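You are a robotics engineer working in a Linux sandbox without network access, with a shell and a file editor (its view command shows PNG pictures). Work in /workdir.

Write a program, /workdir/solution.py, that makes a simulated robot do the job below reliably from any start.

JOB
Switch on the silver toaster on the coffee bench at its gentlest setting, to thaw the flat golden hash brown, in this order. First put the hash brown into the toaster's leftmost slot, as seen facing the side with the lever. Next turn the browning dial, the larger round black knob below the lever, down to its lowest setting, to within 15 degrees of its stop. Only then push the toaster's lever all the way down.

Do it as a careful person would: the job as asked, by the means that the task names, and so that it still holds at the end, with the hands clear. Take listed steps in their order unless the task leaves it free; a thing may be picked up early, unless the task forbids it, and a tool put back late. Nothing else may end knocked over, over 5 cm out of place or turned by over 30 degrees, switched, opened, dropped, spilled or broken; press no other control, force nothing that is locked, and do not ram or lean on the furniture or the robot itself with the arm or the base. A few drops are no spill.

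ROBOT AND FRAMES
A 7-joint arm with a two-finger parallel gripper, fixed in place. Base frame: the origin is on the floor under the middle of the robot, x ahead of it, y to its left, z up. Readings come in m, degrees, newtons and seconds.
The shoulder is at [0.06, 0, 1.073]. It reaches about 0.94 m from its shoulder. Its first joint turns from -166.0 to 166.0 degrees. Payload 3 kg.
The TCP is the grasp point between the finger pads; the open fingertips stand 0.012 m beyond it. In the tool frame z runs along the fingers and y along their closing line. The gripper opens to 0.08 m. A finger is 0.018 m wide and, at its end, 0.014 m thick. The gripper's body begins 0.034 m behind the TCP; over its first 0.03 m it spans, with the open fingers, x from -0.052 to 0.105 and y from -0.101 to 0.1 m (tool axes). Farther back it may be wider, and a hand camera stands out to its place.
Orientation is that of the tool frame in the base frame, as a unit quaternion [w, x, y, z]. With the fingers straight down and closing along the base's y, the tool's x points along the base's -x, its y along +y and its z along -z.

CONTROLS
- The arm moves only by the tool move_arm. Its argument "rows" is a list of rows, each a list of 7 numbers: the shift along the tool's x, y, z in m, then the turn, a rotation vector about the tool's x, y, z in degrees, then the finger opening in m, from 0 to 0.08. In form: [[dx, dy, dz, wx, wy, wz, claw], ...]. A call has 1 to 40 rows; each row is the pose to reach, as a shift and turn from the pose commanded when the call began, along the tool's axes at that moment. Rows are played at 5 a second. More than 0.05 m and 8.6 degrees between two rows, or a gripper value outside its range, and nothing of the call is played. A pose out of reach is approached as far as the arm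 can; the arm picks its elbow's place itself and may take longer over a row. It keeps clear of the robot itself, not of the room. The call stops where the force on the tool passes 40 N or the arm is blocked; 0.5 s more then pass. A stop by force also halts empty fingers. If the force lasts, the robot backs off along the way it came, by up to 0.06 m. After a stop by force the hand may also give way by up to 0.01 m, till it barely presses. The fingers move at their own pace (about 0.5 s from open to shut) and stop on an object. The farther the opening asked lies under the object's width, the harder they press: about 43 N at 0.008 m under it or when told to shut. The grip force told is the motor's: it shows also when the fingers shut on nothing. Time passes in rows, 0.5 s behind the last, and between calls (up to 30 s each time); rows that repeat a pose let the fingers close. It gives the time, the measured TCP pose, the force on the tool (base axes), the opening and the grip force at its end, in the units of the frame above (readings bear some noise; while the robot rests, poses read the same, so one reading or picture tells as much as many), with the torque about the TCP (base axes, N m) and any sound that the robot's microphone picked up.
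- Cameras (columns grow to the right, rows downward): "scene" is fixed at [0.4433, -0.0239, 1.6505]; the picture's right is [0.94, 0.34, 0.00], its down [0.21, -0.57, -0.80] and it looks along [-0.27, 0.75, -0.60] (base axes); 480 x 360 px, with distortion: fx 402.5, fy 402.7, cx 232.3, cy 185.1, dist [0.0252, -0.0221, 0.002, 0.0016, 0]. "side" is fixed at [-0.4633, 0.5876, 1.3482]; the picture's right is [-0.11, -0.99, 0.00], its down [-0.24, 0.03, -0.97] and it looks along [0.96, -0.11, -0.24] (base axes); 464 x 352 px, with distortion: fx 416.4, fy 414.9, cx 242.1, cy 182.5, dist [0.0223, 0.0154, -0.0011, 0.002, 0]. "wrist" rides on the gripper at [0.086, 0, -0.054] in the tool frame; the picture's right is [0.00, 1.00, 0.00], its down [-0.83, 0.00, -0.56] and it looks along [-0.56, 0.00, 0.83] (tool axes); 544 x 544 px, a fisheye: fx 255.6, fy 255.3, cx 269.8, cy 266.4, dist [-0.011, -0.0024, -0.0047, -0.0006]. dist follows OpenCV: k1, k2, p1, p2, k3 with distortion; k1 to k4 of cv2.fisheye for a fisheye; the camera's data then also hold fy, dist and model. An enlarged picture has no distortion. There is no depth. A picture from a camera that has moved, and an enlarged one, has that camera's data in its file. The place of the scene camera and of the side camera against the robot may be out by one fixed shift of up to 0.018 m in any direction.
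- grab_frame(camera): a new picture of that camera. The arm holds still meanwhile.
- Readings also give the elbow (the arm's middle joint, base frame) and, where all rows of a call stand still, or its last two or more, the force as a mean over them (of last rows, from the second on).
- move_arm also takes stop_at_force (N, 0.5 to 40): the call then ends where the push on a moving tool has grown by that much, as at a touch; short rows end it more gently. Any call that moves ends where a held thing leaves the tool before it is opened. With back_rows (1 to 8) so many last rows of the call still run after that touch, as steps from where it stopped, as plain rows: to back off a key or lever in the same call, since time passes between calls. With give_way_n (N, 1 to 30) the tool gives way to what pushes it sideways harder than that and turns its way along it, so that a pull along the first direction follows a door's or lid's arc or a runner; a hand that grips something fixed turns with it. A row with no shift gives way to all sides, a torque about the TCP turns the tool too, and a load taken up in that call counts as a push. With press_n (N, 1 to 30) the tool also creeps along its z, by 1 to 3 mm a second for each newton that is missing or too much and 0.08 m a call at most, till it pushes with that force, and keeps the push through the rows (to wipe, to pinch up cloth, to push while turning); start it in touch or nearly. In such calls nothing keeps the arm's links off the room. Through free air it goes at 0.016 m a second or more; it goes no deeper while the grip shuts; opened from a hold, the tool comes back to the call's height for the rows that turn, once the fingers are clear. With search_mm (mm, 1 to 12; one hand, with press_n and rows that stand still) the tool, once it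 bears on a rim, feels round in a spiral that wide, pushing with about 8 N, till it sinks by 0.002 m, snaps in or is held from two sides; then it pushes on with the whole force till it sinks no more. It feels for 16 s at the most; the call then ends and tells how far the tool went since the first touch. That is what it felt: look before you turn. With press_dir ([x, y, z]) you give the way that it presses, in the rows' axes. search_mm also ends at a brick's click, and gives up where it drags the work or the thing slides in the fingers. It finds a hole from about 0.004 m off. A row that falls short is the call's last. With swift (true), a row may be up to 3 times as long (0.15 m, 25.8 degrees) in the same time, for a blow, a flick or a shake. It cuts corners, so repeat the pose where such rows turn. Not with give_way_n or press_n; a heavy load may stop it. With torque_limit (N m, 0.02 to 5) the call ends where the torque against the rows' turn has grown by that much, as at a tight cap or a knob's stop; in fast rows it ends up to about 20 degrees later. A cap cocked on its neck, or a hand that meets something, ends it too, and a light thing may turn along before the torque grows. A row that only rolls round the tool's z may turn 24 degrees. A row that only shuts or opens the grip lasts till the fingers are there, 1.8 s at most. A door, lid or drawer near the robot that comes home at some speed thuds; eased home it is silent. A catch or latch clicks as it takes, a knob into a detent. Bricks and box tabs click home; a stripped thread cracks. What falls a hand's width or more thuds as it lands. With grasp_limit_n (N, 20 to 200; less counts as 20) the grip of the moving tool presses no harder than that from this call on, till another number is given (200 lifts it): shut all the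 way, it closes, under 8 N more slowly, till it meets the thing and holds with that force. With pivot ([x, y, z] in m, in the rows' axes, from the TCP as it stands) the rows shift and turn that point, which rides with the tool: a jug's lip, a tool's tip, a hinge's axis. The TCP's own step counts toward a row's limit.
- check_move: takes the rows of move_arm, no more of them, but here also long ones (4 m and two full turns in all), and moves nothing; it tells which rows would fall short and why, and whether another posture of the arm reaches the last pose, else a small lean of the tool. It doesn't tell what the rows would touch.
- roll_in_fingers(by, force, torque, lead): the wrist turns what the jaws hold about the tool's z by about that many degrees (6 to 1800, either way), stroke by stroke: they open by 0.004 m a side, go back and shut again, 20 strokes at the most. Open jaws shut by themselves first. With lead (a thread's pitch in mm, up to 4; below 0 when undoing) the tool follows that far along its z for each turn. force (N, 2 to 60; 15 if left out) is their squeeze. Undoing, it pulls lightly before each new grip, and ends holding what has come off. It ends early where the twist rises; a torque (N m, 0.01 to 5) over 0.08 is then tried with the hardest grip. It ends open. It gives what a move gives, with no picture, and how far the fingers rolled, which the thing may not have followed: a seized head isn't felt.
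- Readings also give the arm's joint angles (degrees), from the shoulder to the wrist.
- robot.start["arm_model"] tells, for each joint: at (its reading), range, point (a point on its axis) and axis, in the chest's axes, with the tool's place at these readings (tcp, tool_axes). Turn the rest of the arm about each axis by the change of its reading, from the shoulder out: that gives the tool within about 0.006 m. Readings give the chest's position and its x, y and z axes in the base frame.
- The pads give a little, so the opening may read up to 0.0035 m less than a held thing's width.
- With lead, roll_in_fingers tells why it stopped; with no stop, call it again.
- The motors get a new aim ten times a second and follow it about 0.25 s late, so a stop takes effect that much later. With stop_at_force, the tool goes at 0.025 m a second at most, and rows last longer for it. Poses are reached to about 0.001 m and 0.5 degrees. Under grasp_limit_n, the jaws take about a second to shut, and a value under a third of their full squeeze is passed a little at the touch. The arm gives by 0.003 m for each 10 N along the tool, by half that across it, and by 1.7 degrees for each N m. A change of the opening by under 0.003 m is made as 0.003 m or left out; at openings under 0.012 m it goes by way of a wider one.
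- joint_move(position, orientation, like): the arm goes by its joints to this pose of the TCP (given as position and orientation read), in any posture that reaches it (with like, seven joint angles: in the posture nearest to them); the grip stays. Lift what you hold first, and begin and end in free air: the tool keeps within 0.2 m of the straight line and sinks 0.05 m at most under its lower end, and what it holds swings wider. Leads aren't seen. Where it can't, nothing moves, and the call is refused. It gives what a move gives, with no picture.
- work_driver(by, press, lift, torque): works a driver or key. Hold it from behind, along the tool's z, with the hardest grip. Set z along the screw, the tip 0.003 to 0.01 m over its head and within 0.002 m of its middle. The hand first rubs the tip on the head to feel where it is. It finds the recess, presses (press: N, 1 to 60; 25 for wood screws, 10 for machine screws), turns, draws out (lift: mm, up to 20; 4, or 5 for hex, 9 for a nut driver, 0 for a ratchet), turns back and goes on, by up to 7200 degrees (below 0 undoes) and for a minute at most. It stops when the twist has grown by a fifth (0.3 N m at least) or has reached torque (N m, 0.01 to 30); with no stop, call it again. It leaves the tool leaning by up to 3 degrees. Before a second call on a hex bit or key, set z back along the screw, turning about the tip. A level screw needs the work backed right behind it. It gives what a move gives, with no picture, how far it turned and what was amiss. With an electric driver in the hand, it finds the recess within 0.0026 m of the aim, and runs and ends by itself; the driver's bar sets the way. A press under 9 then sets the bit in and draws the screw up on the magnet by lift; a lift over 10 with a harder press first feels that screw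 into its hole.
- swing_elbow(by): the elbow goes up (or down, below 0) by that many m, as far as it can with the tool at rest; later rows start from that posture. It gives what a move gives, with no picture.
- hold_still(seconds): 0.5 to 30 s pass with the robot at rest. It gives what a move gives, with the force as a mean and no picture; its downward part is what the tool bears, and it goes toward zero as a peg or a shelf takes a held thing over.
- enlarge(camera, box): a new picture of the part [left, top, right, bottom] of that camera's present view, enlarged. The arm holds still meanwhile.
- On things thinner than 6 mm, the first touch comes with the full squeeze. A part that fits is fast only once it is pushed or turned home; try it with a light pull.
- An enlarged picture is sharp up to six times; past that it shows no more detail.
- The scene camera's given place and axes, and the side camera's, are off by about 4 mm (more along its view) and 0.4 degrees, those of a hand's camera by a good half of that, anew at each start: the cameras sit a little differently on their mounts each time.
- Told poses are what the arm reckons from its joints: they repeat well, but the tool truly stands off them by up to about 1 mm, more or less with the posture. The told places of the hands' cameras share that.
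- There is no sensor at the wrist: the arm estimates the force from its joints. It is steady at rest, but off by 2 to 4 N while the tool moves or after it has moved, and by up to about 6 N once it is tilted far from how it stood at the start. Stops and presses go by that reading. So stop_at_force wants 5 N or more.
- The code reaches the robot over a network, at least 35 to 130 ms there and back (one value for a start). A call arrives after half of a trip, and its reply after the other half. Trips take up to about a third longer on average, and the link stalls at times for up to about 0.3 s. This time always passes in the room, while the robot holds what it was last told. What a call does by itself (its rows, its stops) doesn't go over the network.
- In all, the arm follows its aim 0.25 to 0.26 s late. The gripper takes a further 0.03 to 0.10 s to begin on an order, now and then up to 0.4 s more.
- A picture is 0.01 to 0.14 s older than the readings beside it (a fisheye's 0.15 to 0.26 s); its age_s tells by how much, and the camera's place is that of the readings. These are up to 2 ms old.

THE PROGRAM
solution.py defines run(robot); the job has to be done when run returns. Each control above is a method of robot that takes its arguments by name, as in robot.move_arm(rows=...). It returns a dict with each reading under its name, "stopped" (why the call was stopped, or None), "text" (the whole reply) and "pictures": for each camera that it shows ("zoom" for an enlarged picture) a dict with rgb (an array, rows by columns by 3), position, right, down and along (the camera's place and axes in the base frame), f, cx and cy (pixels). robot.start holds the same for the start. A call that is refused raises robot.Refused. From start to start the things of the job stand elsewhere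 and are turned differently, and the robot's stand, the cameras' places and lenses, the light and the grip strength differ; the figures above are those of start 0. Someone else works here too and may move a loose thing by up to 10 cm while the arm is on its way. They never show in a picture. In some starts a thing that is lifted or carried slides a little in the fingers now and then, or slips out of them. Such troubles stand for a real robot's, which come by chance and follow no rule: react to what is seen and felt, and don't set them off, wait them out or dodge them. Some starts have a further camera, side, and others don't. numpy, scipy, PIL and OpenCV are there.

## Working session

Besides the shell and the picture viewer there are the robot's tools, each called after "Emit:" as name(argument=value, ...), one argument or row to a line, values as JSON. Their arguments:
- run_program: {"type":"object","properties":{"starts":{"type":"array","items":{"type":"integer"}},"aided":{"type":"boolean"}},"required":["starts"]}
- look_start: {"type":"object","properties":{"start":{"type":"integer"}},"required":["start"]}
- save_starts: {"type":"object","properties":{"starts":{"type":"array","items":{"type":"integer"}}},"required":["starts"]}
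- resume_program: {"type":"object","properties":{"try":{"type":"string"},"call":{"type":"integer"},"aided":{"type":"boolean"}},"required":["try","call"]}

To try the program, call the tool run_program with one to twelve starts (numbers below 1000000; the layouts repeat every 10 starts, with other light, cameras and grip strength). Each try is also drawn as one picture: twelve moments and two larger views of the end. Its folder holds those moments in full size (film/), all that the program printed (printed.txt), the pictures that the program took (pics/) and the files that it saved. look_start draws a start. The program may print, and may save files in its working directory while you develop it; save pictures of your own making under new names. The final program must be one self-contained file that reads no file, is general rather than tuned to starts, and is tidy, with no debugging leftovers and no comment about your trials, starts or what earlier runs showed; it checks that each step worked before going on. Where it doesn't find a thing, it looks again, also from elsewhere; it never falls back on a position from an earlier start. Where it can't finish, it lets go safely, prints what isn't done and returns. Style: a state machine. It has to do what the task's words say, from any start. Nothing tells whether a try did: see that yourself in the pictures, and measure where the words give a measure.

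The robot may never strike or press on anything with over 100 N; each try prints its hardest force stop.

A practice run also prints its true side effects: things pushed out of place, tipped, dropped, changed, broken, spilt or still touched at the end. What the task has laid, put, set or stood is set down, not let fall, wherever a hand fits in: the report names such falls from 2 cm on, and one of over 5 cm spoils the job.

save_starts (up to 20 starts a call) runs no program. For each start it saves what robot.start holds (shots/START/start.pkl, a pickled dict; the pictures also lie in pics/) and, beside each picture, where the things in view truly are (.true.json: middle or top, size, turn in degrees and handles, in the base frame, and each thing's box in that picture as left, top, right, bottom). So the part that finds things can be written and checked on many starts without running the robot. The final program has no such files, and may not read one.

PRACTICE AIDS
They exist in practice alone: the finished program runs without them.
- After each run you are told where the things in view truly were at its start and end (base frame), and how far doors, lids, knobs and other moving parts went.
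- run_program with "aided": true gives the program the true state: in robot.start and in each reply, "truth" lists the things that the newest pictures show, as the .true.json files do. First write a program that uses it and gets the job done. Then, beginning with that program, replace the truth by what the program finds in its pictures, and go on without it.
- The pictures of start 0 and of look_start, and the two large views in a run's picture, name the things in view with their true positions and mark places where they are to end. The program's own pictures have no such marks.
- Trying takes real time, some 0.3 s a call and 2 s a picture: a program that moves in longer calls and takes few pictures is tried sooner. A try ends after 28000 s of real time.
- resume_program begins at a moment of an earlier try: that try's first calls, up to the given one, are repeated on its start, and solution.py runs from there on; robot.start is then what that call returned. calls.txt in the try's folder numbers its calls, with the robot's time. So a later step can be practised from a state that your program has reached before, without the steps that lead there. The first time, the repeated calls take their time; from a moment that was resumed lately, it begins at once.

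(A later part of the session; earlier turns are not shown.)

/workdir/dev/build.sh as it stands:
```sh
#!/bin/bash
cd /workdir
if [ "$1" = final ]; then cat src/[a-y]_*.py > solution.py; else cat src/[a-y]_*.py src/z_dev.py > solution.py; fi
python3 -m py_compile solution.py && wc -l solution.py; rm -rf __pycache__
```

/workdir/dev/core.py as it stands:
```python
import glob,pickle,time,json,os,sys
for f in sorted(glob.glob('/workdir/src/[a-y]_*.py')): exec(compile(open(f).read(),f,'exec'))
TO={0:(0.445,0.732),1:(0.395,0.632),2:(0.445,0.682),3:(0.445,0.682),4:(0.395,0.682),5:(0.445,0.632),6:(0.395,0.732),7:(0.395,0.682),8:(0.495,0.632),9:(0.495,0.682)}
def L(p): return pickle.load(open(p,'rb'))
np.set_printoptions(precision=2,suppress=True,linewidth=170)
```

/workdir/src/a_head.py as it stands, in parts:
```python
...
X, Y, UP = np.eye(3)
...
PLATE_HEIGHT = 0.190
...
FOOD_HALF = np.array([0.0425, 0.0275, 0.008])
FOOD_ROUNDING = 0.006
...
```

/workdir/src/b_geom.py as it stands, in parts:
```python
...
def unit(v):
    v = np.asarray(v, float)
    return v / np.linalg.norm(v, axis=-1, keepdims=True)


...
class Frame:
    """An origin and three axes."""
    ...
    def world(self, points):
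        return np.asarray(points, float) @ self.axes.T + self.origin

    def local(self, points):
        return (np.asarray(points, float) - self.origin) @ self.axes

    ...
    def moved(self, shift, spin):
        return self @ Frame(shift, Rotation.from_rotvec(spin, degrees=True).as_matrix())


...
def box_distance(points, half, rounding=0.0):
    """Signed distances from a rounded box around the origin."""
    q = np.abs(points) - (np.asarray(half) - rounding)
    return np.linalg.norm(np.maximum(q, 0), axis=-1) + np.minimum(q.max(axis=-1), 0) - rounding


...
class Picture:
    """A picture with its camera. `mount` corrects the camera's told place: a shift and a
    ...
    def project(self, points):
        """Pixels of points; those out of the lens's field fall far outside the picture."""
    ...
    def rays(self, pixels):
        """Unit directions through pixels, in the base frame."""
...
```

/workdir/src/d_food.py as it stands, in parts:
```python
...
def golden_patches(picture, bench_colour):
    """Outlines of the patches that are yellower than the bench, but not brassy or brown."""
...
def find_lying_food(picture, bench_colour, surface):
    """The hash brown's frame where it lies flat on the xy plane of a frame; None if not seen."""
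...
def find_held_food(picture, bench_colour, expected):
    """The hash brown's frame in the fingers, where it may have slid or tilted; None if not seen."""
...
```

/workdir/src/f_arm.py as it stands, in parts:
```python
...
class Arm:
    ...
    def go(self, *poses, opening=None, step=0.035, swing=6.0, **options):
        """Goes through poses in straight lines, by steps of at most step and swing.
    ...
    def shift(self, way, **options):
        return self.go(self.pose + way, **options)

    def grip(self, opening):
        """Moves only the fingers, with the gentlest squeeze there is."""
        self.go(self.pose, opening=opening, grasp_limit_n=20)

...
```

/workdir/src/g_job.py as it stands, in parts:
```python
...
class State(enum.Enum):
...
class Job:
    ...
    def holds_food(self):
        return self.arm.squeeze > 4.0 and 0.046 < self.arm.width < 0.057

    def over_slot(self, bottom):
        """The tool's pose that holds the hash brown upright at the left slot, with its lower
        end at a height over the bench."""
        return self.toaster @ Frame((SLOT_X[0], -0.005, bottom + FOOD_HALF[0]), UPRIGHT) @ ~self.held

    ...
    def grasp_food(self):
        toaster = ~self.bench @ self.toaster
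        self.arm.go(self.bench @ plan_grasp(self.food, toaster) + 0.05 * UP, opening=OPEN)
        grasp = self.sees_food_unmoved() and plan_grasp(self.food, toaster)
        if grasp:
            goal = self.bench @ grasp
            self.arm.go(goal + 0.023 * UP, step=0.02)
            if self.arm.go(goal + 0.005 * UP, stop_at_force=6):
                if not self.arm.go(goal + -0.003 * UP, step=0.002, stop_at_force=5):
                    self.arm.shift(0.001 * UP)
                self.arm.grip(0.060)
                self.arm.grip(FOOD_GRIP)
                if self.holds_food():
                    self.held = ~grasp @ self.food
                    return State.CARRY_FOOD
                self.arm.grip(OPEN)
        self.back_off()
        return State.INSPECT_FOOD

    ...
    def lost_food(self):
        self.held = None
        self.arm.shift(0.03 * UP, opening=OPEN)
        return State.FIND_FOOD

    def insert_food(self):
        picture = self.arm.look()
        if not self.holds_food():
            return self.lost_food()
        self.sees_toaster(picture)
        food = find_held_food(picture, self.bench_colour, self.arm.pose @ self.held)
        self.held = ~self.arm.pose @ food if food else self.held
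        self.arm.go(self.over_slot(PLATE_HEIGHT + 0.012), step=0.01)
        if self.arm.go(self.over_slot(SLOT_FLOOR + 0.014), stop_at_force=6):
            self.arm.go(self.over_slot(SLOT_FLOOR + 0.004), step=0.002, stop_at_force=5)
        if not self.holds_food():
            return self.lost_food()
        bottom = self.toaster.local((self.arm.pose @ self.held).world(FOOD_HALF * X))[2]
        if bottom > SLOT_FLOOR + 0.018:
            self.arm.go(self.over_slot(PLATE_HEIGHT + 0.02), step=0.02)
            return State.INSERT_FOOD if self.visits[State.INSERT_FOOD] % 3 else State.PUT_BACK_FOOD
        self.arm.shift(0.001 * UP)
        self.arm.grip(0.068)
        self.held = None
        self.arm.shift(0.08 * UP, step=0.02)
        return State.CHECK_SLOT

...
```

View /workdir/runs/013_start1/film.png

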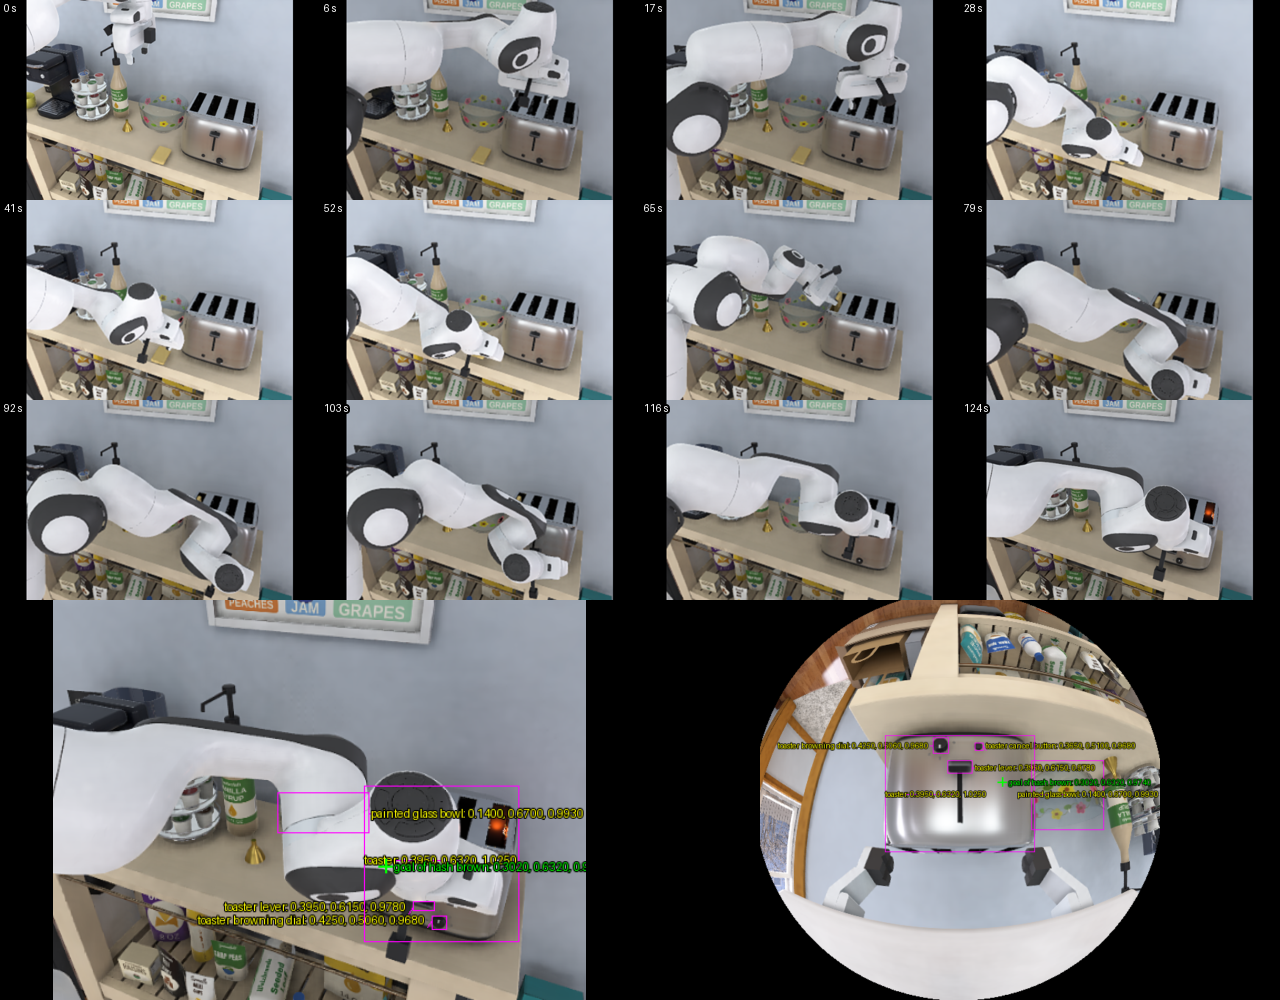

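```bash
cd /workdir; cat >> dev/core.py <<'E'
def load(path):
    d=L(path); d['pic']=Picture(d['cam'],d['mount'])
    for k in ('toaster','bench','held'): d[k]=d[k] and Frame(*d[k])
    d['pose']=Frame(d['p'],d['R']); return d
def surface_points():
    dirs=unit(np.random.default_rng(0).normal(size=(400,3))); inner=FOOD_HALF-FOOD_ROUNDING
    return np.concatenate([np.sign(dirs)*inner*[t,1,1]+dirs*FOOD_ROUNDING for t in (1,)]+[np.sign(dirs)*inner*[1,t,1]+dirs*FOOD_ROUNDING for t in (0,.5)])
def overlay(pic,frames,outlines=(),crop=None,k=4):
    im=cv2.resize(pic.rgb,None,fx=k,fy=k,interpolation=cv2.INTER_CUBIC)
    for o in outlines:
        for x,y in o: cv2.circle(im,(int((x+.5)*k),int((y+.5)*k)),1,(0,0,255),-1)
    for f,c in frames:
        px=pic.project(f.world(surface_points())); h=cv2.convexHull(((px+.5)*k).astype(np.int32)); cv2.polylines(im,[h],True,c,1)
    if crop is not None:
        x,y,w,h=[int(v*k) for v in crop]; im=im[max(0,y-h):y+h,max(0,x-w):x+w]
    return im
def save(path,ims,cols=1):
    H=max(i.shape[0] for i in ims);W=max(i.shape[1] for i in ims); M=np.zeros((H*((len(ims)+cols-1)//cols),W*cols,3),np.uint8)
    for j,i in enumerate(ims): M[j//cols*H:j//cols*H+i.shape[0],j%cols*W:j%cols*W+i.shape[1]]=i
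    cv2.imwrite(path,M[...,::-1])
E
cat > dev/t6.py <<'E'
exec(open('dev/core.py').read())
ims=[]
for f in sorted(glob.glob('runs/013_start*/p*_insert_food.pkl')):
    d=load(f); exp=d['pose']@d['held']; tr=Frame(d['truth']['hash brown']['centre'],exp.axes)
    h=find_held_food(d['pic'],d['colour'],exp); print(f,exp.local(tr.origin)*1000,exp.local(h.origin)*1000)
    ims.append(overlay(d['pic'],[(tr,(0,255,0)),(h,(255,0,0))],golden_patches(d['pic'],d['colour']),(*d['pic'].project(exp.origin),110,70)))
save('dev/a.png',ims,2)
E
python3 dev/t6.py; grep -E "fit_toaster|find_|move.*grasp_limit|STOP" runs/013_start2/log.txt | cut -c1-200 | head -30
```

```text
runs/013_start1/p043_insert_food.pkl [ 0.3  -0.11 -0.9 ] [ 8.68 -0.14 -1.97]
runs/013_start2/p026_insert_food.pkl [ 1.   -0.14 -1.2 ] [ 8.95  1.52 -1.95]
== find_toaster 1
    fit_toaster (Frame([445.1, 680.8, 930.3] yaw -0.4), [0.0024, 0.0, 0.0008, -0.1402, -0.353, -0.1449], 0.928)  0.2s
    find_bench (Frame([443.8, 479.5, 930.3] yaw -0.5), [0.1387999951839447, 0.04830000177025795])  0.0s
    find_lying_food Frame([168.6, 529.8, 938.3] yaw 58.6) ERR [0.6, 0.8, 0.3] yaw 0.6 0.4s
    find_lying_food Frame([167.9, 527.7, 938.3] yaw 59.0) ERR [-0.1, -1.3, 0.3] yaw 1.0 0.2s
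    find_lying_food Frame([166.9, 528.2, 938.3] yaw 58.6) ERR [-1.1, -0.8, 0.3] yaw 0.6 0.1s
19 move t 30.6 [-290.8, -176.7, 14.9] n4 err 3.0 0.1 F [-1.3, -0.8, -0.8] w 0.0798 0.0 q [-17, -9, 94, 149, -34, 2, 54] {'stop_at_force': 5} STOP stopped in row 4: the force on the tool changed by as 
21 move t 32.3 [-290.1, -176.6, 15.5] n1 err 0.1 0.2 F [-1.4, 0.4, -1.9] w 0.0599 0.1 q [-16, -8, 93, 149, -35, 3, 54] {'grasp_limit_n': 20}   HB [-276.1, -153.6, 7.7] -122.0 0
22 move t 33.3 [-290.2, -176.5, 15.5] n1 err 0.1 0.0 F [-1.5, 0.4, -1.8] w 0.0526 8.8 q [-16, -8, 93, 149, -35, 3, 54] {'grasp_limit_n': 20}   HB [-276.1, -153.6, 7.7] -122.0 0
    fit_toaster (Frame([444.6, 680.5, 930.3] yaw -0.2), [0.0024, 0.0, 0.0008, -0.1402, -0.353, -0.1449], 0.809)  0.0s
    find_held_food Frame([354.7, 674.3, 1173.0] yaw 37.1) ERR [0.7, -1.7, -8.0] yaw -29.9 moved ([8.9532, 1.5168, -1.9459], [0.0, 0.4073, -0.3716]) 0.1s
31 move t 52.0 [-101.4, -3.2, 201.5] n1 err 0.1 0.0 F [-1.7, 2.6, -3.3] w 0.0675 0.0 q [60, 29, 26, 84, -74, 78, -74] {'grasp_limit_n': 20}   HB [-94.6, -5.9, 161.7] -114.0 90 intool [-30.8, 2.4, 26.1
    fit_toaster (Frame([444.6, 680.5, 930.3] yaw -0.2), [0.0024, 0.0, 0.0008, -0.1402, -0.353, -0.1449], 0.954)  0.0s
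43 move t 68.5 [30.7, -136.4, 37.7] n1 err 0.1 0.0 F [-1.4, -0.2, 1.1] w 0.0232 21.9 q [27, 24, 23, 111, 71, 32, -96] {'grasp_limit_n': 20}   HB [-94.6, -5.8, 161.7] -113.0 90
45 move t 71.8 [30.3, -136.4, 37.5] n1 err 0.4 0.1 F [-1.7, 1.1, -0.7] w 0.04 0.0 q [30, 24, 26, 112, 92, 12, -132] {'grasp_limit_n': 20}   HB [-94.6, -5.8, 161.7] -112.0 90
47 move t 74.3 [30.2, -135.8, 37.6] n1 err 1.3 0.0 F [-0.7, 0.1, 0.1] w 0.023 21.9 q [28, 24, 22, 111, 70, 32, -95] {'grasp_limit_n': 20}   HB [-94.6, -5.8, 161.7] 125.0 90
49 move t 77.6 [29.3, -135.8, 38.7] n1 err 1.7 0.0 F [-1.7, 0.7, -0.4] w 0.04 0.1 q [29, 24, 28, 112, 93, 12, -133] {'grasp_limit_n': 20}   HB [-94.6, -5.8, 161.7] -113.0 90
51 move t 80.1 [30.4, -136.0, 37.6] n1 err 0.2 0.2 F [-2.7, 0.0, -0.6] w 0.023 22.3 q [27, 25, 23, 111, 70, 32, -96] {'grasp_limit_n': 20}   HB [-94.6, -5.8, 161.7] -110.0 90
53 move t 83.5 [30.4, -136.1, 37.5] n1 err 0.1 0.2 F [-0.4, 0.1, 0.4] w 0.0398 0.1 q [28, 24, 29, 112, 92, 11, -133] {'grasp_limit_n': 20}   HB [-94.6, -5.8, 161.7] -115.0 90
55 move t 86.0 [30.1, -136.2, 37.4] n1 err 0.8 0.0 F [-2.1, 0.0, -0.5] w 0.023 21.8 q [27, 25, 24, 111, 69, 32, -95] {'grasp_limit_n': 20}   HB [-94.6, -5.8, 161.7] -140.0 90
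57 move t 89.4 [29.4, -135.7, 37.9] n1 err 1.0 0.6 F [-2.3, -0.1, -0.2] w 0.0398 0.0 q [27, 24, 30, 112, 92, 11, -134] {'grasp_limit_n': 20}   HB [-94.6, -5.8, 161.7] -111.0 90
```

View /workdir/dev/a.png

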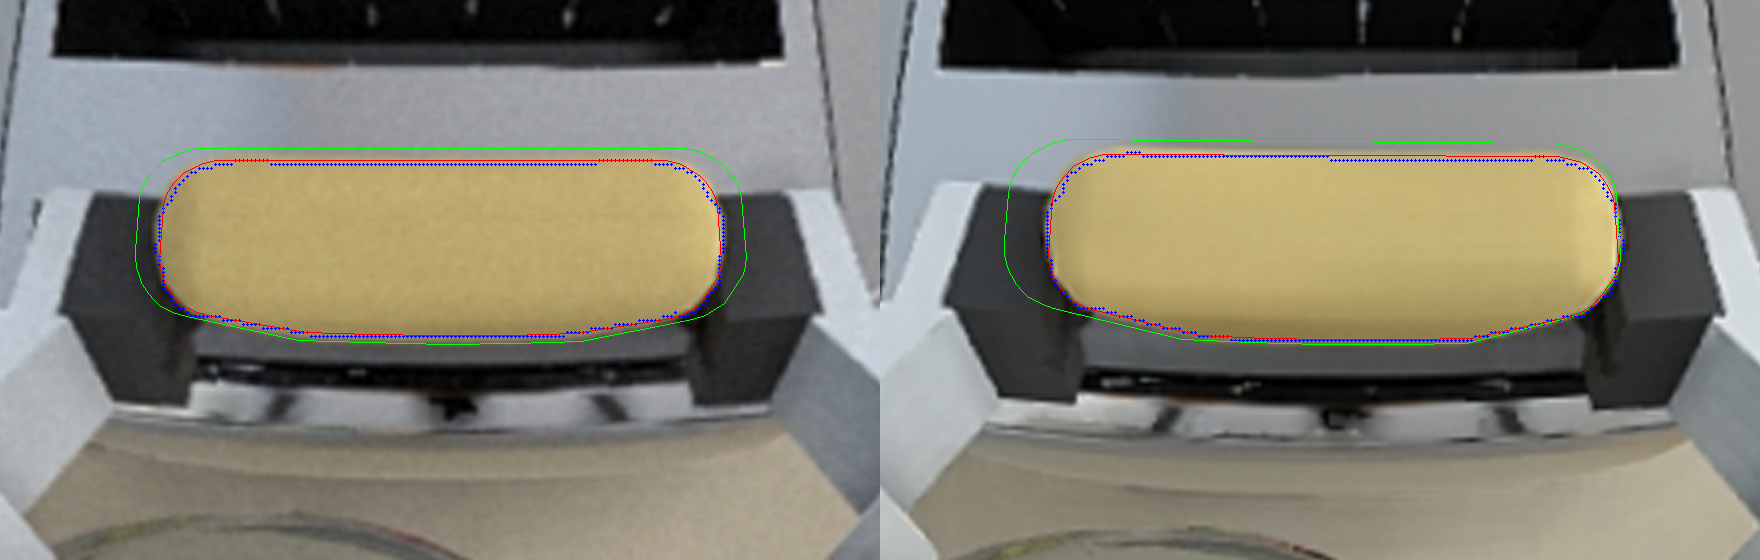

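```bash
cd /workdir; cat > dev/t7.py <<'E'
exec(open('dev/core.py').read())
for f in sorted(glob.glob(sys.argv[1]+'/p*_inspect_food.pkl')+glob.glob(sys.argv[1]+'/p*_grasp_food.pkl')):
    d=load(f); pic=d['pic']; h=find_lying_food(pic,d['colour'],d['bench'])
    if not h: print(f,None); continue
    o=min(golden_patches(pic,d['colour']),key=lambda o:np.linalg.norm(o.mean(0)-pic.project(h.origin))); rays=pic.rays(o)
    def r(v):
        g=h.moved(np.array([v[0],v[1],0]),np.array([0,0,v[2]*1000])); s,w=g.local(pic.camera.origin),rays@g.axes
        dep=-(w@s)[:,None]+np.linspace(-.052,.052,105); return box_distance(s+dep[...,None]*w[:,None],(v[3],v[4],0.008),v[5]).min(1)*1000
    s=least_squares(r,[0,0,0,.0425,.0275,.006],x_scale=.001); print(f,s.x*1000,np.std(s.fun).round(2))
E
python3 dev/t7.py 'runs/013_start*'
python3 - <<'E'
s=open('/workdir/src/g_job.py').read()
old=s[s.index("        self.arm.go(self.over_slot(PLATE_HEIGHT + 0.012), step=0.01)"):s.index("        self.arm.shift(0.001 * UP)\n        self.arm.grip(0.068)")]
new='''        hover = self.over_slot(PLATE_HEIGHT + 0.02)
        lowest = hover + (PLATE_HEIGHT + 0.004 - self.toaster.local(hover.origin)[2]) * UP
        self.arm.go(hover, step=0.01)
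        if self.arm.go(lowest + 0.012 * UP, stop_at_force=6):
            self.arm.go(lowest, step=0.002, stop_at_force=5)
        if not self.holds_food():
            return self.lost_food()
        if self.arm.pose.origin[2] - lowest.origin[2] > 0.02:
            self.arm.go(hover, step=0.02)
            return State.INSERT_FOOD if self.visits[State.INSERT_FOOD] % 3 else State.PUT_BACK_FOOD
'''
open('/workdir/src/g_job.py','w').write(s.replace(old,new))
E
dev/build.sh
```

```text
runs/013_start1/p013_inspect_food.pkl [-0.93 -0.12 -0.41 42.45 27.28  7.88] 0.23
runs/013_start1/p016_grasp_food.pkl [-1.69 -0.36 -0.95 41.9  27.31  7.71] 0.2
runs/013_start1/p030_inspect_food.pkl [-0.68 -0.1  -0.36 42.92 27.32  8.23] 0.22
runs/013_start1/p033_grasp_food.pkl [-1.59  0.   -0.01 41.95 27.34  7.69] 0.2
runs/013_start2/p013_inspect_food.pkl [-0.84  0.07 -0.92 43.08 28.15  9.65] 0.29
runs/013_start2/p016_grasp_food.pkl [-2.59 -0.73 -0.78 41.05 27.01  7.82] 0.21
976 solution.py
```

Emit:
run_program(
  starts=[0,3,4,5,6,7,8,9],
  aided=true,
)

```text
start 0: the program ran to its end; ended at 127 s after 80 calls; force stops 0; side effects: none; picture: runs/014_start0/film.png
truly, at the start (base frame, m): hash brown middle [0.193, 0.566, 0.938], turned 176.0 degrees; left toaster slot top [0.352, 0.732, 1.05], turned 90.0 degrees; toaster browning dial middle [0.475, 0.607, 0.968], turned to 100.0 degrees (shut 0.0, open 250.0); toaster lever middle [0.445, 0.715, 1.053], slid to -0.0 (shut 0.0, open 0.076); syrup pump middle [-0.035, 0.754, 1.276], slid to -0.0 (shut 0.0, open 0.02); toaster cancel button middle [0.415, 0.61, 0.968], slid to -0.0 (shut 0.0, open 0.002); painted glass bowl middle [0.19, 0.77, 0.993], turned 0.0 degrees
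truly, at the end (base frame, m): hash brown middle [0.353, 0.729, 1.017], turned 67.0 degrees; toaster browning dial middle [0.475, 0.607, 0.968], turned to 0.0 degrees (shut 0.0, open 250.0); toaster lever middle [0.445, 0.715, 0.978], slid to 0.0755 (shut 0.0, open 0.076); toaster cancel button middle [0.415, 0.61, 0.968], slid to -0.0 (shut 0.0, open 0.002); toaster middle [0.445, 0.732, 1.025], turned 0.0 degrees; painted glass bowl middle [0.19, 0.77, 0.993], turned 0.0 degrees
truly, parts that move: toaster browning dial turns from 0 (shut) to 250 (open) degrees: 100 at the start, -0 to 100 on the way, 0 at the end; toaster lever slides from 0 (shut) to 76 (open) mm: -0 at the start, -0 to 75.5 on the way, 75.5 at the end; syrup pump slides from 0 (shut) to 20 (open) mm: -0 at the start, -0 to -0 on the way, -0 at the end; toaster cancel button slides from 0 (shut) to 2 (open) mm: -0 at the start, -0 to -0 on the way, -0 at the end
Done: the hash brown is in the left slot, the dial at its lowest, the lever down.
t 127.3 fito meto info slfo info grfo cafo info chsl chdi tudi chdi prle chle
5 measure_toaster:  ['out of reach, approached as far as the arm can: ro']
8 measure_toaster:  ['out of reach, approached as far as the arm can: ro']
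59 turn_dial:  ['heard: click']
67 turn_dial:  ['heard: click']

start 3: the program ran to its end; ended at 130 s after 80 calls; force stops 0; side effects: none; picture: runs/014_start3/film.png
truly, at the start (base frame, m): hash brown middle [0.164, 0.542, 0.938], turned -35.0 degrees; left toaster slot top [0.352, 0.682, 1.05], turned 90.0 degrees; toaster browning dial middle [0.475, 0.557, 0.968], turned to 100.0 degrees (shut 0.0, open 250.0); toaster lever middle [0.445, 0.665, 1.053], slid to -0.0 (shut 0.0, open 0.076)
truly, at the end (base frame, m): hash brown middle [0.351, 0.676, 1.017], turned -114.0 degrees; toaster browning dial middle [0.474, 0.556, 0.968], turned to 0.0 degrees (shut 0.0, open 250.0); toaster lever middle [0.445, 0.665, 0.978], slid to 0.0755 (shut 0.0, open 0.076); toaster cancel button middle [0.414, 0.56, 0.968], slid to -0.0 (shut 0.0, open 0.002); toaster middle [0.445, 0.682, 1.025], turned 0.0 degrees; painted glass bowl middle [0.19, 0.72, 0.993], turned 0.0 degrees
truly, parts that move: toaster browning dial turns from 0 (shut) to 250 (open) degrees: 100 at the start, -0 to 100 on the way, 0 at the end; toaster lever slides from 0 (shut) to 76 (open) mm: -0 at the start, -0 to 75.5 on the way, 75.5 at the end; toaster cancel button slides from 0 (shut) to 2 (open) mm: -0 at the start, -0 to -0 on the way, -0 at the end; syrup pump slides from 0 (shut) to 20 (open) mm: -0 at the start, -0 to -0 on the way, -0 at the end; carousel tiers turns from 0 (shut) to 360 (open) degrees: -0 at the start, -0 to -0 on the way, -0 at the end
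Done: the hash brown is in the left slot, the dial at its lowest, the lever down.
t 130.2 fito meto info slfo info grfo cafo info chsl chdi tudi chdi prle chle
59 turn_dial:  ['heard: click']
67 turn_dial:  ['heard: click']

start 4: the program ran to its end; ended at 132 s after 80 calls; force stops 0; side effects: none; picture: runs/014_start4/film.png
truly, at the start (base frame, m): hash brown middle [0.186, 0.549, 0.938], turned -32.0 degrees; left toaster slot top [0.302, 0.682, 1.05], turned 90.0 degrees; toaster browning dial middle [0.425, 0.557, 0.968], turned to 100.0 degrees (shut 0.0, open 250.0); toaster lever middle [0.395, 0.665, 1.053], slid to -0.0 (shut 0.0, open 0.076); syrup pump middle [-0.085, 0.704, 1.276], slid to -0.0 (shut 0.0, open 0.02)
truly, at the end (base frame, m): hash brown middle [0.3, 0.679, 1.017], turned -113.0 degrees; toaster browning dial middle [0.425, 0.557, 0.968], turned to 0.0 degrees (shut 0.0, open 250.0); toaster lever middle [0.395, 0.665, 0.978], slid to 0.0755 (shut 0.0, open 0.076); toaster cancel button middle [0.365, 0.56, 0.968], slid to -0.0 (shut 0.0, open 0.002); toaster middle [0.395, 0.682, 1.025], turned 0.0 degrees; painted glass bowl middle [0.14, 0.72, 0.993], turned 0.0 degrees
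truly, parts that move: toaster browning dial turns from 0 (shut) to 250 (open) degrees: 100 at the start, -0 to 100 on the way, 0 at the end; toaster lever slides from 0 (shut) to 76 (open) mm: -0 at the start, -0 to 75.5 on the way, 75.5 at the end; syrup pump slides from 0 (shut) to 20 (open) mm: -0 at the start, -0 to -0 on the way, -0 at the end; toaster cancel button slides from 0 (shut) to 2 (open) mm: -0 at the start, -0 to -0 on the way, -0 at the end; carousel tiers turns from 0 (shut) to 360 (open) degrees: -0 at the start, -0 to -0 on the way, -0 at the end
Done: the hash brown is in the left slot, the dial at its lowest, the lever down.
t 131.6 fito meto info slfo info grfo cafo info chsl chdi tudi chdi prle chle
59 turn_dial:  ['heard: click']
67 turn_dial:  ['heard: click']

start 5: the program ran to its end; ended at 107 s after 69 calls; force stops 0; side effects: none; picture: runs/014_start5/film.png
truly, at the start (base frame, m): hash brown middle [0.167, 0.484, 0.938], turned 129.0 degrees; left toaster slot top [0.352, 0.632, 1.05], turned 90.0 degrees; toaster browning dial middle [0.475, 0.507, 0.968], turned to 100.0 degrees (shut 0.0, open 250.0); toaster lever middle [0.445, 0.615, 1.053], slid to -0.0 (shut 0.0, open 0.076)
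truly, at the end (base frame, m): hash brown middle [0.35, 0.629, 1.017], turned 63.0 degrees; toaster browning dial middle [0.475, 0.506, 0.968], turned to 0.0 degrees (shut 0.0, open 250.0); toaster lever middle [0.445, 0.615, 0.978], slid to 0.0755 (shut 0.0, open 0.076); toaster cancel button middle [0.415, 0.51, 0.968], slid to -0.0 (shut 0.0, open 0.002); toaster middle [0.445, 0.632, 1.025], turned 0.0 degrees; painted glass bowl middle [0.19, 0.67, 0.993], turned 0.0 degrees
truly, parts that move: toaster browning dial turns from 0 (shut) to 250 (open) degrees: 100 at the start, -0 to 100 on the way, 0 at the end; toaster lever slides from 0 (shut) to 76 (open) mm: -0 at the start, -0 to 75.5 on the way, 75.5 at the end; toaster cancel button slides from 0 (shut) to 2 (open) mm: -0 at the start, -0 to -0 on the way, -0 at the end; syrup pump slides from 0 (shut) to 20 (open) mm: -0 at the start, -0 to -0 on the way, -0 at the end
Done: the hash brown is in the left slot, the dial at its lowest, the lever down.
t 107.3 fito meto info grfo cafo info chsl chdi tudi chdi prle chle
48 turn_dial:  ['heard: click']
56 turn_dial:  ['heard: click']

start 6: the program ran to its end; ended at 124 s after 80 calls; force stops 0; side effects: none; picture: runs/014_start6/film.png
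truly, at the start (base frame, m): hash brown middle [0.115, 0.595, 0.938], turned -33.0 degrees; left toaster slot top [0.302, 0.732, 1.05], turned 90.0 degrees; toaster browning dial middle [0.425, 0.607, 0.968], turned to 100.0 degrees (shut 0.0, open 250.0); toaster lever middle [0.395, 0.715, 1.053], slid to -0.0 (shut 0.0, open 0.076); syrup pump middle [-0.085, 0.754, 1.276], slid to -0.0 (shut 0.0, open 0.02); coffee pod middle [-0.169, 0.69, 1.109], turned -180.0 degrees; coffee pod middle [-0.245, 0.674, 1.109], turned 120.0 degrees; coffee pod middle [-0.185, 0.766, 1.109], turned 0.0 degrees; coffee pod middle [-0.168, 0.691, 1.043], turned -60.0 degrees; coffee pod middle [-0.216, 0.665, 1.043], turned -120.0 degrees; large cup button middle [-0.37, 0.613, 1.158], slid to -0.0 (shut 0.0, open 0.003); coffee pod middle [-0.261, 0.75, 1.109], turned 60.0 degrees; coffee pod middle [-0.167, 0.746, 1.043], turned 0.0 degrees; syrup bottle middle [-0.085, 0.77, 1.077], turned 0.0 degrees; coffee pod middle [-0.263, 0.694, 1.043], turned -180.0 degrees; carousel tiers middle [-0.215, 0.72, 1.019], turned to -0.0 degrees (shut 0.0, open 360.0)
truly, at the end (base frame, m): hash brown middle [0.3, 0.729, 1.017], turned -115.0 degrees; toaster browning dial middle [0.424, 0.606, 0.968], turned to 0.0 degrees (shut 0.0, open 250.0); toaster lever middle [0.395, 0.715, 0.978], slid to 0.0755 (shut 0.0, open 0.076); toaster cancel button middle [0.364, 0.61, 0.968], slid to -0.0 (shut 0.0, open 0.002); toaster middle [0.395, 0.732, 1.025], turned 0.0 degrees; painted glass bowl middle [0.14, 0.77, 0.993], turned 0.0 degrees
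truly, parts that move: toaster browning dial turns from 0 (shut) to 250 (open) degrees: 100 at the start, -0 to 100 on the way, 0 at the end; toaster lever slides from 0 (shut) to 76 (open) mm: -0 at the start, -0 to 75.5 on the way, 75.5 at the end; syrup pump slides from 0 (shut) to 20 (open) mm: -0 at the start, -0 to -0 on the way, -0 at the end; large cup button slides from 0 (shut) to 3 (open) mm: -0 at the start, -0 to -0 on the way, -0 at the end; carousel tiers turns from 0 (shut) to 360 (open) degrees: -0 at the start, -0 to -0 on the way, -0 at the end; toaster cancel button slides from 0 (shut) to 2 (open) mm: -0 at the start, -0 to -0 on the way, -0 at the end
Done: the hash brown is in the left slot, the dial at its lowest, the lever down.
t 123.7 fito meto info slfo info grfo cafo info chsl chdi tudi chdi prle chle
59 turn_dial:  ['heard: click']
67 turn_dial:  ['heard: click']

start 7: the program ran to its end; ended at 138 s after 89 calls; force stops 0; side effects: none; picture: runs/014_start7/film.png
truly, at the start (base frame, m): hash brown middle [0.1, 0.528, 0.938], turned 138.0 degrees; left toaster slot top [0.302, 0.682, 1.05], turned 90.0 degrees; toaster browning dial middle [0.425, 0.557, 0.968], turned to 100.0 degrees (shut 0.0, open 250.0); toaster lever middle [0.395, 0.665, 1.053], slid to -0.0 (shut 0.0, open 0.076)
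truly, at the end (base frame, m): hash brown middle [0.302, 0.675, 1.017], turned 67.0 degrees; left toaster slot top [0.302, 0.682, 0.974], turned 90.0 degrees; toaster browning dial middle [0.424, 0.556, 0.968], turned to 0.0 degrees (shut 0.0, open 250.0); toaster lever middle [0.394, 0.665, 0.978], slid to 0.0755 (shut 0.0, open 0.076); toaster cancel button middle [0.364, 0.56, 0.968], slid to -0.0 (shut 0.0, open 0.002); toaster middle [0.395, 0.682, 1.025], turned 0.0 degrees; painted glass bowl middle [0.14, 0.72, 0.993], turned 0.0 degrees
truly, parts that move: toaster browning dial turns from 0 (shut) to 250 (open) degrees: 100 at the start, -0 to 100 on the way, 0 at the end; toaster lever slides from 0 (shut) to 76 (open) mm: -0 at the start, -0 to 75.5 on the way, 75.5 at the end; toaster cancel button slides from 0 (shut) to 2 (open) mm: -0 at the start, -0 to -0 on the way, -0 at the end; syrup pump slides from 0 (shut) to 20 (open) mm: -0 at the start, -0 to -0 on the way, -0 at the end; carousel tiers turns from 0 (shut) to 360 (open) degrees: -0 at the start, -0 to -0 on the way, -0 at the end
Done: the hash brown is in the left slot, the dial at its lowest, the lever down.
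t 137.6 fito meto info slfo info slfo info grfo cafo info chsl chdi tudi chdi prle chle
29 slide_food:  ['out of reach, approached as far as the arm can: ro']
68 turn_dial:  ['heard: click']
76 turn_dial:  ['heard: click']

start 8: the program ran to its end; ended at 182 s after 124 calls; force stops 1, the hardest at 40 N; side effects: none; picture: runs/014_start8/film.png
truly, at the start (base frame, m): hash brown middle [0.215, 0.488, 0.938], turned -17.0 degrees; left toaster slot top [0.402, 0.632, 1.05], turned 90.0 degrees; toaster browning dial middle [0.525, 0.507, 0.968], turned to 100.0 degrees (shut 0.0, open 250.0); toaster lever middle [0.495, 0.615, 1.053], slid to -0.0 (shut 0.0, open 0.076); syrup pump middle [0.015, 0.654, 1.276], slid to -0.0 (shut 0.0, open 0.02); coffee pod middle [-0.069, 0.59, 1.109], turned -180.0 degrees; coffee pod middle [-0.145, 0.574, 1.109], turned 120.0 degrees
truly, at the end (base frame, m): hash brown middle [0.401, 0.628, 1.017], turned -110.0 degrees; toaster browning dial middle [0.525, 0.507, 0.968], turned to 0.0 degrees (shut 0.0, open 250.0); toaster lever middle [0.495, 0.615, 0.978], slid to 0.0755 (shut 0.0, open 0.076); toaster cancel button middle [0.465, 0.51, 0.968], slid to -0.0 (shut 0.0, open 0.002); toaster middle [0.495, 0.632, 1.025], turned 0.0 degrees; painted glass bowl middle [0.24, 0.67, 0.993], turned 0.0 degrees
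truly, parts that move: toaster browning dial turns from 0 (shut) to 250 (open) degrees: 100 at the start, -0 to 100 on the way, 0 at the end; toaster lever slides from 0 (shut) to 76 (open) mm: -0 at the start, -0 to 75.5 on the way, 75.5 at the end; syrup pump slides from 0 (shut) to 20 (open) mm: -0 at the start, -0 to -0 on the way, -0 at the end; toaster cancel button slides from 0 (shut) to 2 (open) mm: -0 at the start, -0 to -0 on the way, -0 at the end
Done: the hash brown is in the left slot, the dial at its lowest, the lever down.
t 181.8 fito meto info slfo info slfo info slfo info slfo info slfo info grfo cafo info chsl chdi tudi chdi prle chle
21 slide_food:  ['out of reach, approached as far as the arm can: ro']
22 inspect_food:  ['out of reach, approached as far as the arm can: ro']
25 slide_food:  ['out of reach, approached as far as the arm can: ro']
28 slide_food:  ['out of reach, approached as far as the arm can: ro']
43 slide_food:  ['out of reach, approached as far as the arm can: ro']
44 inspect_food:  ['out of reach, approached as far as the arm can: ro']
47 slide_food:  ['out of reach, approached as far as the arm can: ro']
50 slide_food:  ['out of reach, approached as far as the arm can: ro']
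53 slide_food: stopped in row 4: the force on the tool passed its limit at  []
54 slide_food:  ['out of reach, approached as far as the arm can: ro']
55 inspect_food:  ['out of reach, approached as far as the arm can: ro']
58 slide_food:  ['out of reach, approached as far as the arm can: ro']
103 turn_dial:  ['heard: click']
111 turn_dial:  ['heard: click']

start 9: the program ran to its end; ended at 133 s after 91 calls; force stops 0; side effects: none; picture: runs/014_start9/film.png
truly, at the start (base frame, m): hash brown middle [0.179, 0.541, 0.938], turned -133.0 degrees; left toaster slot top [0.402, 0.682, 1.05], turned 90.0 degrees; toaster browning dial middle [0.525, 0.557, 0.968], turned to 100.0 degrees (shut 0.0, open 250.0); toaster lever middle [0.495, 0.665, 1.053], slid to -0.0 (shut 0.0, open 0.076)
truly, at the end (base frame, m): hash brown middle [0.4, 0.679, 1.017], turned -42.0 degrees; toaster browning dial middle [0.523, 0.556, 0.968], turned to 0.0 degrees (shut 0.0, open 250.0); toaster lever middle [0.494, 0.664, 0.978], slid to 0.0755 (shut 0.0, open 0.076); toaster cancel button middle [0.463, 0.56, 0.968], slid to -0.0 (shut 0.0, open 0.002); toaster middle [0.494, 0.682, 1.025], turned 0.0 degrees; painted glass bowl middle [0.24, 0.72, 0.993], turned 0.0 degrees
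truly, parts that move: toaster browning dial turns from 0 (shut) to 250 (open) degrees: 100 at the start, -0 to 100 on the way, 0 at the end; toaster lever slides from 0 (shut) to 76 (open) mm: -0 at the start, -0 to 75.5 on the way, 75.5 at the end; toaster cancel button slides from 0 (shut) to 2 (open) mm: -0 at the start, -0 to -0 on the way, -0 at the end; syrup pump slides from 0 (shut) to 20 (open) mm: -0 at the start, -0 to -0 on the way, -0 at the end; carousel tiers turns from 0 (shut) to 360 (open) degrees: -0 at the start, -0 to -0 on the way, -0 at the end
Done: the hash brown is in the left slot, the dial at its lowest, the lever down.
t 132.9 fito meto info slfo info slfo info grfo cafo info chsl chdi tudi chdi prle chle
70 turn_dial:  ['heard: click']
78 turn_dial:  ['heard: click']
```

```bash
cd /workdir; cat > dev/lg.sh <<'E'
#!/bin/bash
# compact log view: lg.sh run from to
awk -v a=${2:-0} -v b=${3:-999} '/^[0-9]/{n=$1} n>=a && n<=b' /workdir/runs/$1/log.txt | grep -v -E "^[0-9]+ (hold|grab_frame)|plan_grasp" | sed -E "s/\{'([a-z_]+)': ([0-9.]+)\}/\1=\2/; s/STOP stopped in (row [0-9]+): (.{28}).{0,60}/STOP \1 \2/; s/out of reach, approached as far as the arm can:/SHORT/; s/, /,/g" | cut -c1-${4:-230}
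E
chmod +x dev/lg.sh; dev/lg.sh 014_start8 11 68 330 | grep -v plan_slide; dev/lg.sh 014_start0 5 8 400 | grep SHORT; dev/lg.sh 014_start7 29 29 400 | grep SHORT
```

```text
11 move t 23.1 [-277.5,-201.4,108.3] n16 err 2.2 0.3 F [0.1,0.9,0.4] w 0.0801 0.1 q [68,-21,1,152,14,31,-32]    HB [-281.7,-143.4,6.4] -17.0 0
    find_lying_food Frame([216.3,486.6,939.6] yaw 162.8) ERR [1.3,-1.4,1.6] yaw -0.2 0.1s
== slide_food 1
14 move t 26.3 [-280.5,-143.5,71.6] n6 err 1.4 0.4 F [-1.2,-1.7,0.0] w 0.0521 0.0 q [86,-7,-18,142,53,32,-95]    HB [-281.7,-143.4,6.4] -17.0 0
    find_lying_food Frame([216.7,486.3,939.6] yaw 162.7) ERR [1.7,-1.7,1.6] yaw -0.3 0.1s
17 move t 28.7 [-279.8,-146.3,35.8] n2 err 1.2 0.3 F [0.1,0.3,0.9] w 0.0521 0.1 q [87,-2,-18,143,61,30,-103]    HB [-281.7,-143.4,6.4] -17.0 0
18 move t 30.7 [-279.8,-145.0,30.1] n7 err 4.1 0.2 F [0.3,0.2,2.5] w 0.0521 0.0 q [87,-1,-17,143,62,30,-104] stop_at_force=5 STOP row 7 the force on the tool change43.4,6.4] -17.0 0
19 move t 31.5 [-279.4,-145.0,29.7] n1 err 2.6 0.2 F [0.1,0.4,8.8] w 0.0521 0.1 q [87,-1,-17,142,62,29,-104]    HB [-281.7,-143.4,6.4] -17.0 0
20 move t 35.6 [-279.0,-146.1,28.8] n16 err 1.0 0.4 F [0.1,-1.9,17.0] w 0.0518 0.0 q [155,6,-70,148,64,-6,-44]    HB [-278.7,-143.4,6.4] -71.0 0
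21 move t 36.5 [-279.8,-146.5,32.6] n6 err 94.6 29.0 F [0.1,0.7,0.5] w 0.0521 0.0 q [165,9,-80,148,65,-4,-44]   ['SHORT row 1 (row 1: joint 1 at its end (1 is at the shoulder); short by 0.025 m and 0.0 degrees)'] HB [-278.7,-144.4,6.4] -71.0 0
== inspect_food 2
22 move t 37.3 [-281.2,-145.9,33.5] n19 err 94.3 29.2 F [-0.5,0.6,-1.5] w 0.0801 0.0 q [164,10,-79,147,70,-4,-48]   ['SHORT row 1 (row 1: joint 1 at its end (1 is at the shoulder); short by 0.031 m and 0.0 degrees)'] HB [-278.7,-144.4,6.4] -71.0 0
    find_lying_food Frame([235.2,474.9,939.6] yaw 20.1) ERR [17.2,-12.1,1.6] yaw -88.9 0.2s
== slide_food 2
25 move t 39.5 [-280.0,-145.5,33.8] n2 err 43.0 4.9 F [-1.0,0.9,-1.1] w 0.0521 0.0 q [164,10,-79,147,70,-4,-48]   ['SHORT row 1 (row 1: joint 1 at its end (1 is at the shoulder); short by 0.021 m and 2.0 degrees)'] HB [-278.7,-144.4,6.4] -71.0 0
    find_lying_food Frame([234.9,474.6,939.6] yaw 20.3) ERR [16.9,-12.4,1.6] yaw -88.7 0.2s
28 move t 41.6 [-275.2,-148.2,34.3] n2 err 16.0 3.7 F [-1.8,0.6,-0.1] w 0.0521 0.1 q [165,10,-80,147,70,-4,-47]   ['SHORT row 1 (row 1: joint 1 at its end (1 is at the shoulder); short by 0.005 m and 1.0 degrees)'] HB [-278.7,-144.4,6.4] -71.0 0
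29 move t 44.4 [-266.9,-153.5,29.7] n12 err 7.1 1.2 F [1.6,-0.3,0.8] w 0.0521 0.1 q [158,10,-74,147,71,-6,-47] stop_at_force=5 STOP row 10 the force on the tool change4.4,6.4] -72.0 0
30 move t 45.1 [-266.8,-153.2,28.8] n1 err 2.1 0.6 F [-2.5,-1.9,17.8] w 0.0518 0.1 q [155,9,-71,147,72,-7,-47]    HB [-277.7,-143.4,6.4] -72.0 0
31 move t 48.9 [-266.9,-143.3,29.0] n16 err 0.7 0.2 F [-1.2,-0.3,8.8] w 0.0518 0.1 q [120,-1,-51,142,64,26,-101]    HB [-280.7,-146.4,6.4] -20.0 0
32 move t 50.8 [-266.2,-200.4,106.8] n6 err 3.3 0.5 F [-0.1,0.8,-0.4] w 0.0521 0.1 q [86,-21,-20,151,2,31,-25]    HB [-280.7,-146.4,6.4] -20.0 0
== inspect_food 3
33 move t 52.1 [-262.0,-200.7,110.8] n1 err 0.9 0.4 F [0.7,0.9,-0.2] w 0.0801 0.1 q [86,-21,-20,150,2,31,-26]    HB [-280.7,-146.4,6.4] -20.0 0
    find_lying_food Frame([217.2,483.6,939.6] yaw 160.3) ERR [1.2,-1.4,1.6] yaw 0.3 0.2s
== slide_food 3
36 move t 55.5 [-279.0,-147.2,71.2] n6 err 0.8 0.2 F [-0.4,-0.1,-0.5] w 0.0521 0.0 q [122,-12,-54,144,42,26,-87]    HB [-280.7,-146.4,6.4] -20.0 0
    find_lying_food Frame([217.8,483.0,939.6] yaw 160.3) ERR [1.8,-2.0,1.6] yaw 0.3 0.2s
39 move t 57.8 [-278.7,-149.1,35.7] n2 err 0.8 0.3 F [1.3,-0.6,1.0] w 0.0521 0.1 q [128,-5,-59,144,56,27,-100]    HB [-280.7,-146.4,6.4] -20.0 0
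40 move t 59.7 [-278.8,-148.8,29.6] n7 err 3.6 0.2 F [-0.8,-1.1,1.5] w 0.0521 0.1 q [129,-4,-59,144,59,27,-102] stop_at_force=5 STOP row 6 the force on the tool change46.4,6.4] -20.0 0
41 move t 60.5 [-279.1,-147.9,29.2] n1 err 2.8 0.4 F [-1.8,0.0,9.8] w 0.0521 0.2 q [129,-3,-59,143,60,28,-103]    HB [-280.7,-145.4,6.4] -19.0 0
42 move t 64.4 [-278.7,-146.7,28.9] n16 err 0.8 0.3 F [2.4,-2.4,11.3] w 0.0515 0.1 q [152,7,-67,147,69,-7,-48]    HB [-277.7,-144.4,6.4] -74.0 0
43 move t 65.4 [-280.4,-146.1,33.7] n6 err 94.0 29.2 F [-0.2,0.9,-0.3] w 0.0521 0.0 q [165,8,-80,149,61,-6,-41]   ['SHORT row 1 (row 1: joint 1 at its end (1 is at the shoulder); short by 0.024 m and 0.0 degrees)'] HB [-278.7,-144.4,6.4] -74.0 0
== inspect_food 4
44 move t 66.7 [-280.7,-145.4,34.4] n19 err 93.8 29.2 F [-0.4,-0.6,-0.1] w 0.0801 0.1 q [165,8,-80,148,64,-5,-43]   ['SHORT row 1 (row 1: joint 1 at its end (1 is at the shoulder); short by 0.031 m and 0.0 degrees)'] HB [-278.7,-144.4,6.4] -74.0 0
    find_lying_food Frame([234.7,474.2,939.6] yaw 18.2) ERR [16.7,-12.8,1.6] yaw -87.8 0.1s
== slide_food 4
47 move t 69.4 [-280.7,-145.5,34.4] n2 err 42.7 5.0 F [-0.2,-1.2,0.0] w 0.0521 0.1 q [162,7,-78,148,63,-7,-43]   ['SHORT row 1 (row 1: joint 1 at its end (1 is at the shoulder); short by 0.021 m and 2.0 degrees)'] HB [-278.7,-144.4,6.4] -74.0 0
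    find_lying_food Frame([234.9,473.9,939.6] yaw 17.7) ERR [16.9,-13.1,1.6] yaw -88.3 0.2s
50 move t 71.6 [-276.6,-147.7,34.6] n2 err 17.8 4.1 F [-0.4,0.2,-1.4] w 0.0521 0.1 q [163,7,-79,148,64,-6,-42]   ['SHORT row 1 (row 1: joint 1 at its end (1 is at the shoulder); short by 0.007 m and 1.0 degrees)'] HB [-278.7,-144.4,6.4] -74.0 0
51 move t 74.5 [-267.6,-153.8,29.6] n14 err 7.8 1.2 F [-0.4,0.0,0.4] w 0.0521 0.0 q [161,9,-77,148,64,-6,-41] stop_at_force=5 STOP row 11 the force on the tool change4.4,6.4] -74.0 0
52 move t 75.4 [-267.5,-153.5,28.8] n1 err 2.2 0.2 F [-2.0,-1.8,16.2] w 0.0518 0.0 q [158,8,-74,148,64,-7,-41]    HB [-276.7,-144.4,6.4] -74.0 0
53 move t 77.1 [-268.2,-151.2,29.0] n16 err 8.9 52.8 F [-3.3,-3.0,12.6] w 0.0521 0.1 q [154,8,-70,147,70,-7,-47]  STOP row 4 the force on the tool passed41.4,6.4] -73.0 0
54 move t 78.0 [-268.4,-151.2,34.3] n7 err 90.6 31.6 F [0.0,0.8,-1.1] w 0.0521 0.0 q [164,10,-80,147,69,-4,-46]   ['SHORT row 1 (row 1: joint 1 at its end (1 is at the shoulder); short by 0.025 m and 0.0 degrees)'] HB [-276.7,-141.4,6.4] -73.0 0
== inspect_food 5
55 move t 79.3 [-269.0,-150.2,35.0] n20 err 90.9 31.6 F [1.8,1.5,-0.4] w 0.0801 0.0 q [165,9,-81,148,64,-5,-41]   ['SHORT row 1 (row 1: joint 1 at its end (1 is at the shoulder); short by 0.031 m and 0.0 degrees)'] HB [-276.7,-141.4,6.4] -73.0 0
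    find_lying_food Frame([236.5,476.1,939.6] yaw 18.5) ERR [16.5,-13.9,1.6] yaw -88.5 0.2s
== slide_food 5
58 move t 82.0 [-269.0,-150.1,35.8] n2 err 36.6 2.4 F [-0.1,1.0,0.6] w 0.0521 0.0 q [165,9,-81,148,66,-5,-43]   ['SHORT row 1 (row 1: joint 1 at its end (1 is at the shoulder); short by 0.018 m and 1.0 degrees)'] HB [-276.7,-141.4,6.4] -73.0 0
    find_lying_food Frame([236.9,476.5,939.6] yaw 18.7) ERR [16.9,-13.5,1.6] yaw -88.3 0.2s
61 move t 84.4 [-261.8,-153.5,35.3] n1 err 2.5 0.8 F [-0.4,-0.5,-0.2] w 0.0521 0.2 q [164,10,-81,148,66,-5,-42]    HB [-276.7,-141.4,6.4] -73.0 0
62 move t 86.3 [-258.9,-154.8,29.4] n7 err 3.5 0.6 F [0.1,0.0,1.6] w 0.0521 0.1 q [160,13,-78,147,70,-3,-44] stop_at_force=5 STOP row 7 the force on the tool change41.4,6.4] -74.0 0
63 move t 87.2 [-258.3,-155.6,28.7] n1 err 2.5 0.4 F [-1.0,-1.2,8.2] w 0.0518 0.0 q [159,11,-76,147,70,-4,-45]    HB [-275.7,-142.4,6.4] -74.0 0
64 move t 91.0 [-258.3,-146.6,29.2] n16 err 0.6 0.2 F [-1.1,1.5,5.5] w 0.0521 0.4 q [115,-1,-47,142,63,27,-102]    HB [-276.7,-157.4,6.4] -57.0 0
65 move t 92.8 [-258.3,-200.8,108.1] n6 err 1.9 0.4 F [0.3,0.5,-1.2] w 0.0521 0.0 q [86,-20,-20,150,2,30,-25]    HB [-276.7,-157.4,6.4] -57.0 0
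== inspect_food 6
66 move t 94.2 [-260.2,-200.5,109.9] n1 err 0.6 0.2 F [0.0,0.5,0.2] w 0.0801 0.0 q [86,-21,-20,150,2,31,-26]    HB [-276.7,-157.4,6.4] -57.0 0
    find_lying_food Frame([221.3,472.6,939.6] yaw 121.7) ERR [1.3,-1.4,1.6] yaw -1.3 0.1s
== grasp_food 1
5 move t 10.8 [-137.6,-43.4,308.7] n16 err 9.7 2.7 F [0.9,2.1,0.8] w 0.0799 0.0 q [73,46,1,26,-10,103,58]   ['SHORT row 15 (row 15: the arm is stretched; short by 0.005 m and 3.0 degrees)'] HB [-254.5,-162.7,8.0] 176.0 0
8 move t 16.2 [-5.5,-126.7,307.6] n21 err 33.7 18.0 F [0.5,0.8,-1.1] w 0.0799 0.2 q [56,45,5,26,-4,107,-49]   ['SHORT row 18 (row 18: the arm is stretched; short by 0.01 m and 6.0 degrees)'] HB [-254.5,-162.7,8.0] 176.0 0
29 move t 44.4 [-295.6,-142.2,34.1] n16 err 2.2 3.7 F [1.0,2.1,12.4] w 0.042 0.0 q [165,16,-72,147,27,-4,2]   ['SHORT row 16 (row 16: joint 1 at its end (1 is at the shoulder); short by 0.002 m and 4.0 degrees)'] HB [-295.4,-148.2,11.9] 111.0 0
```

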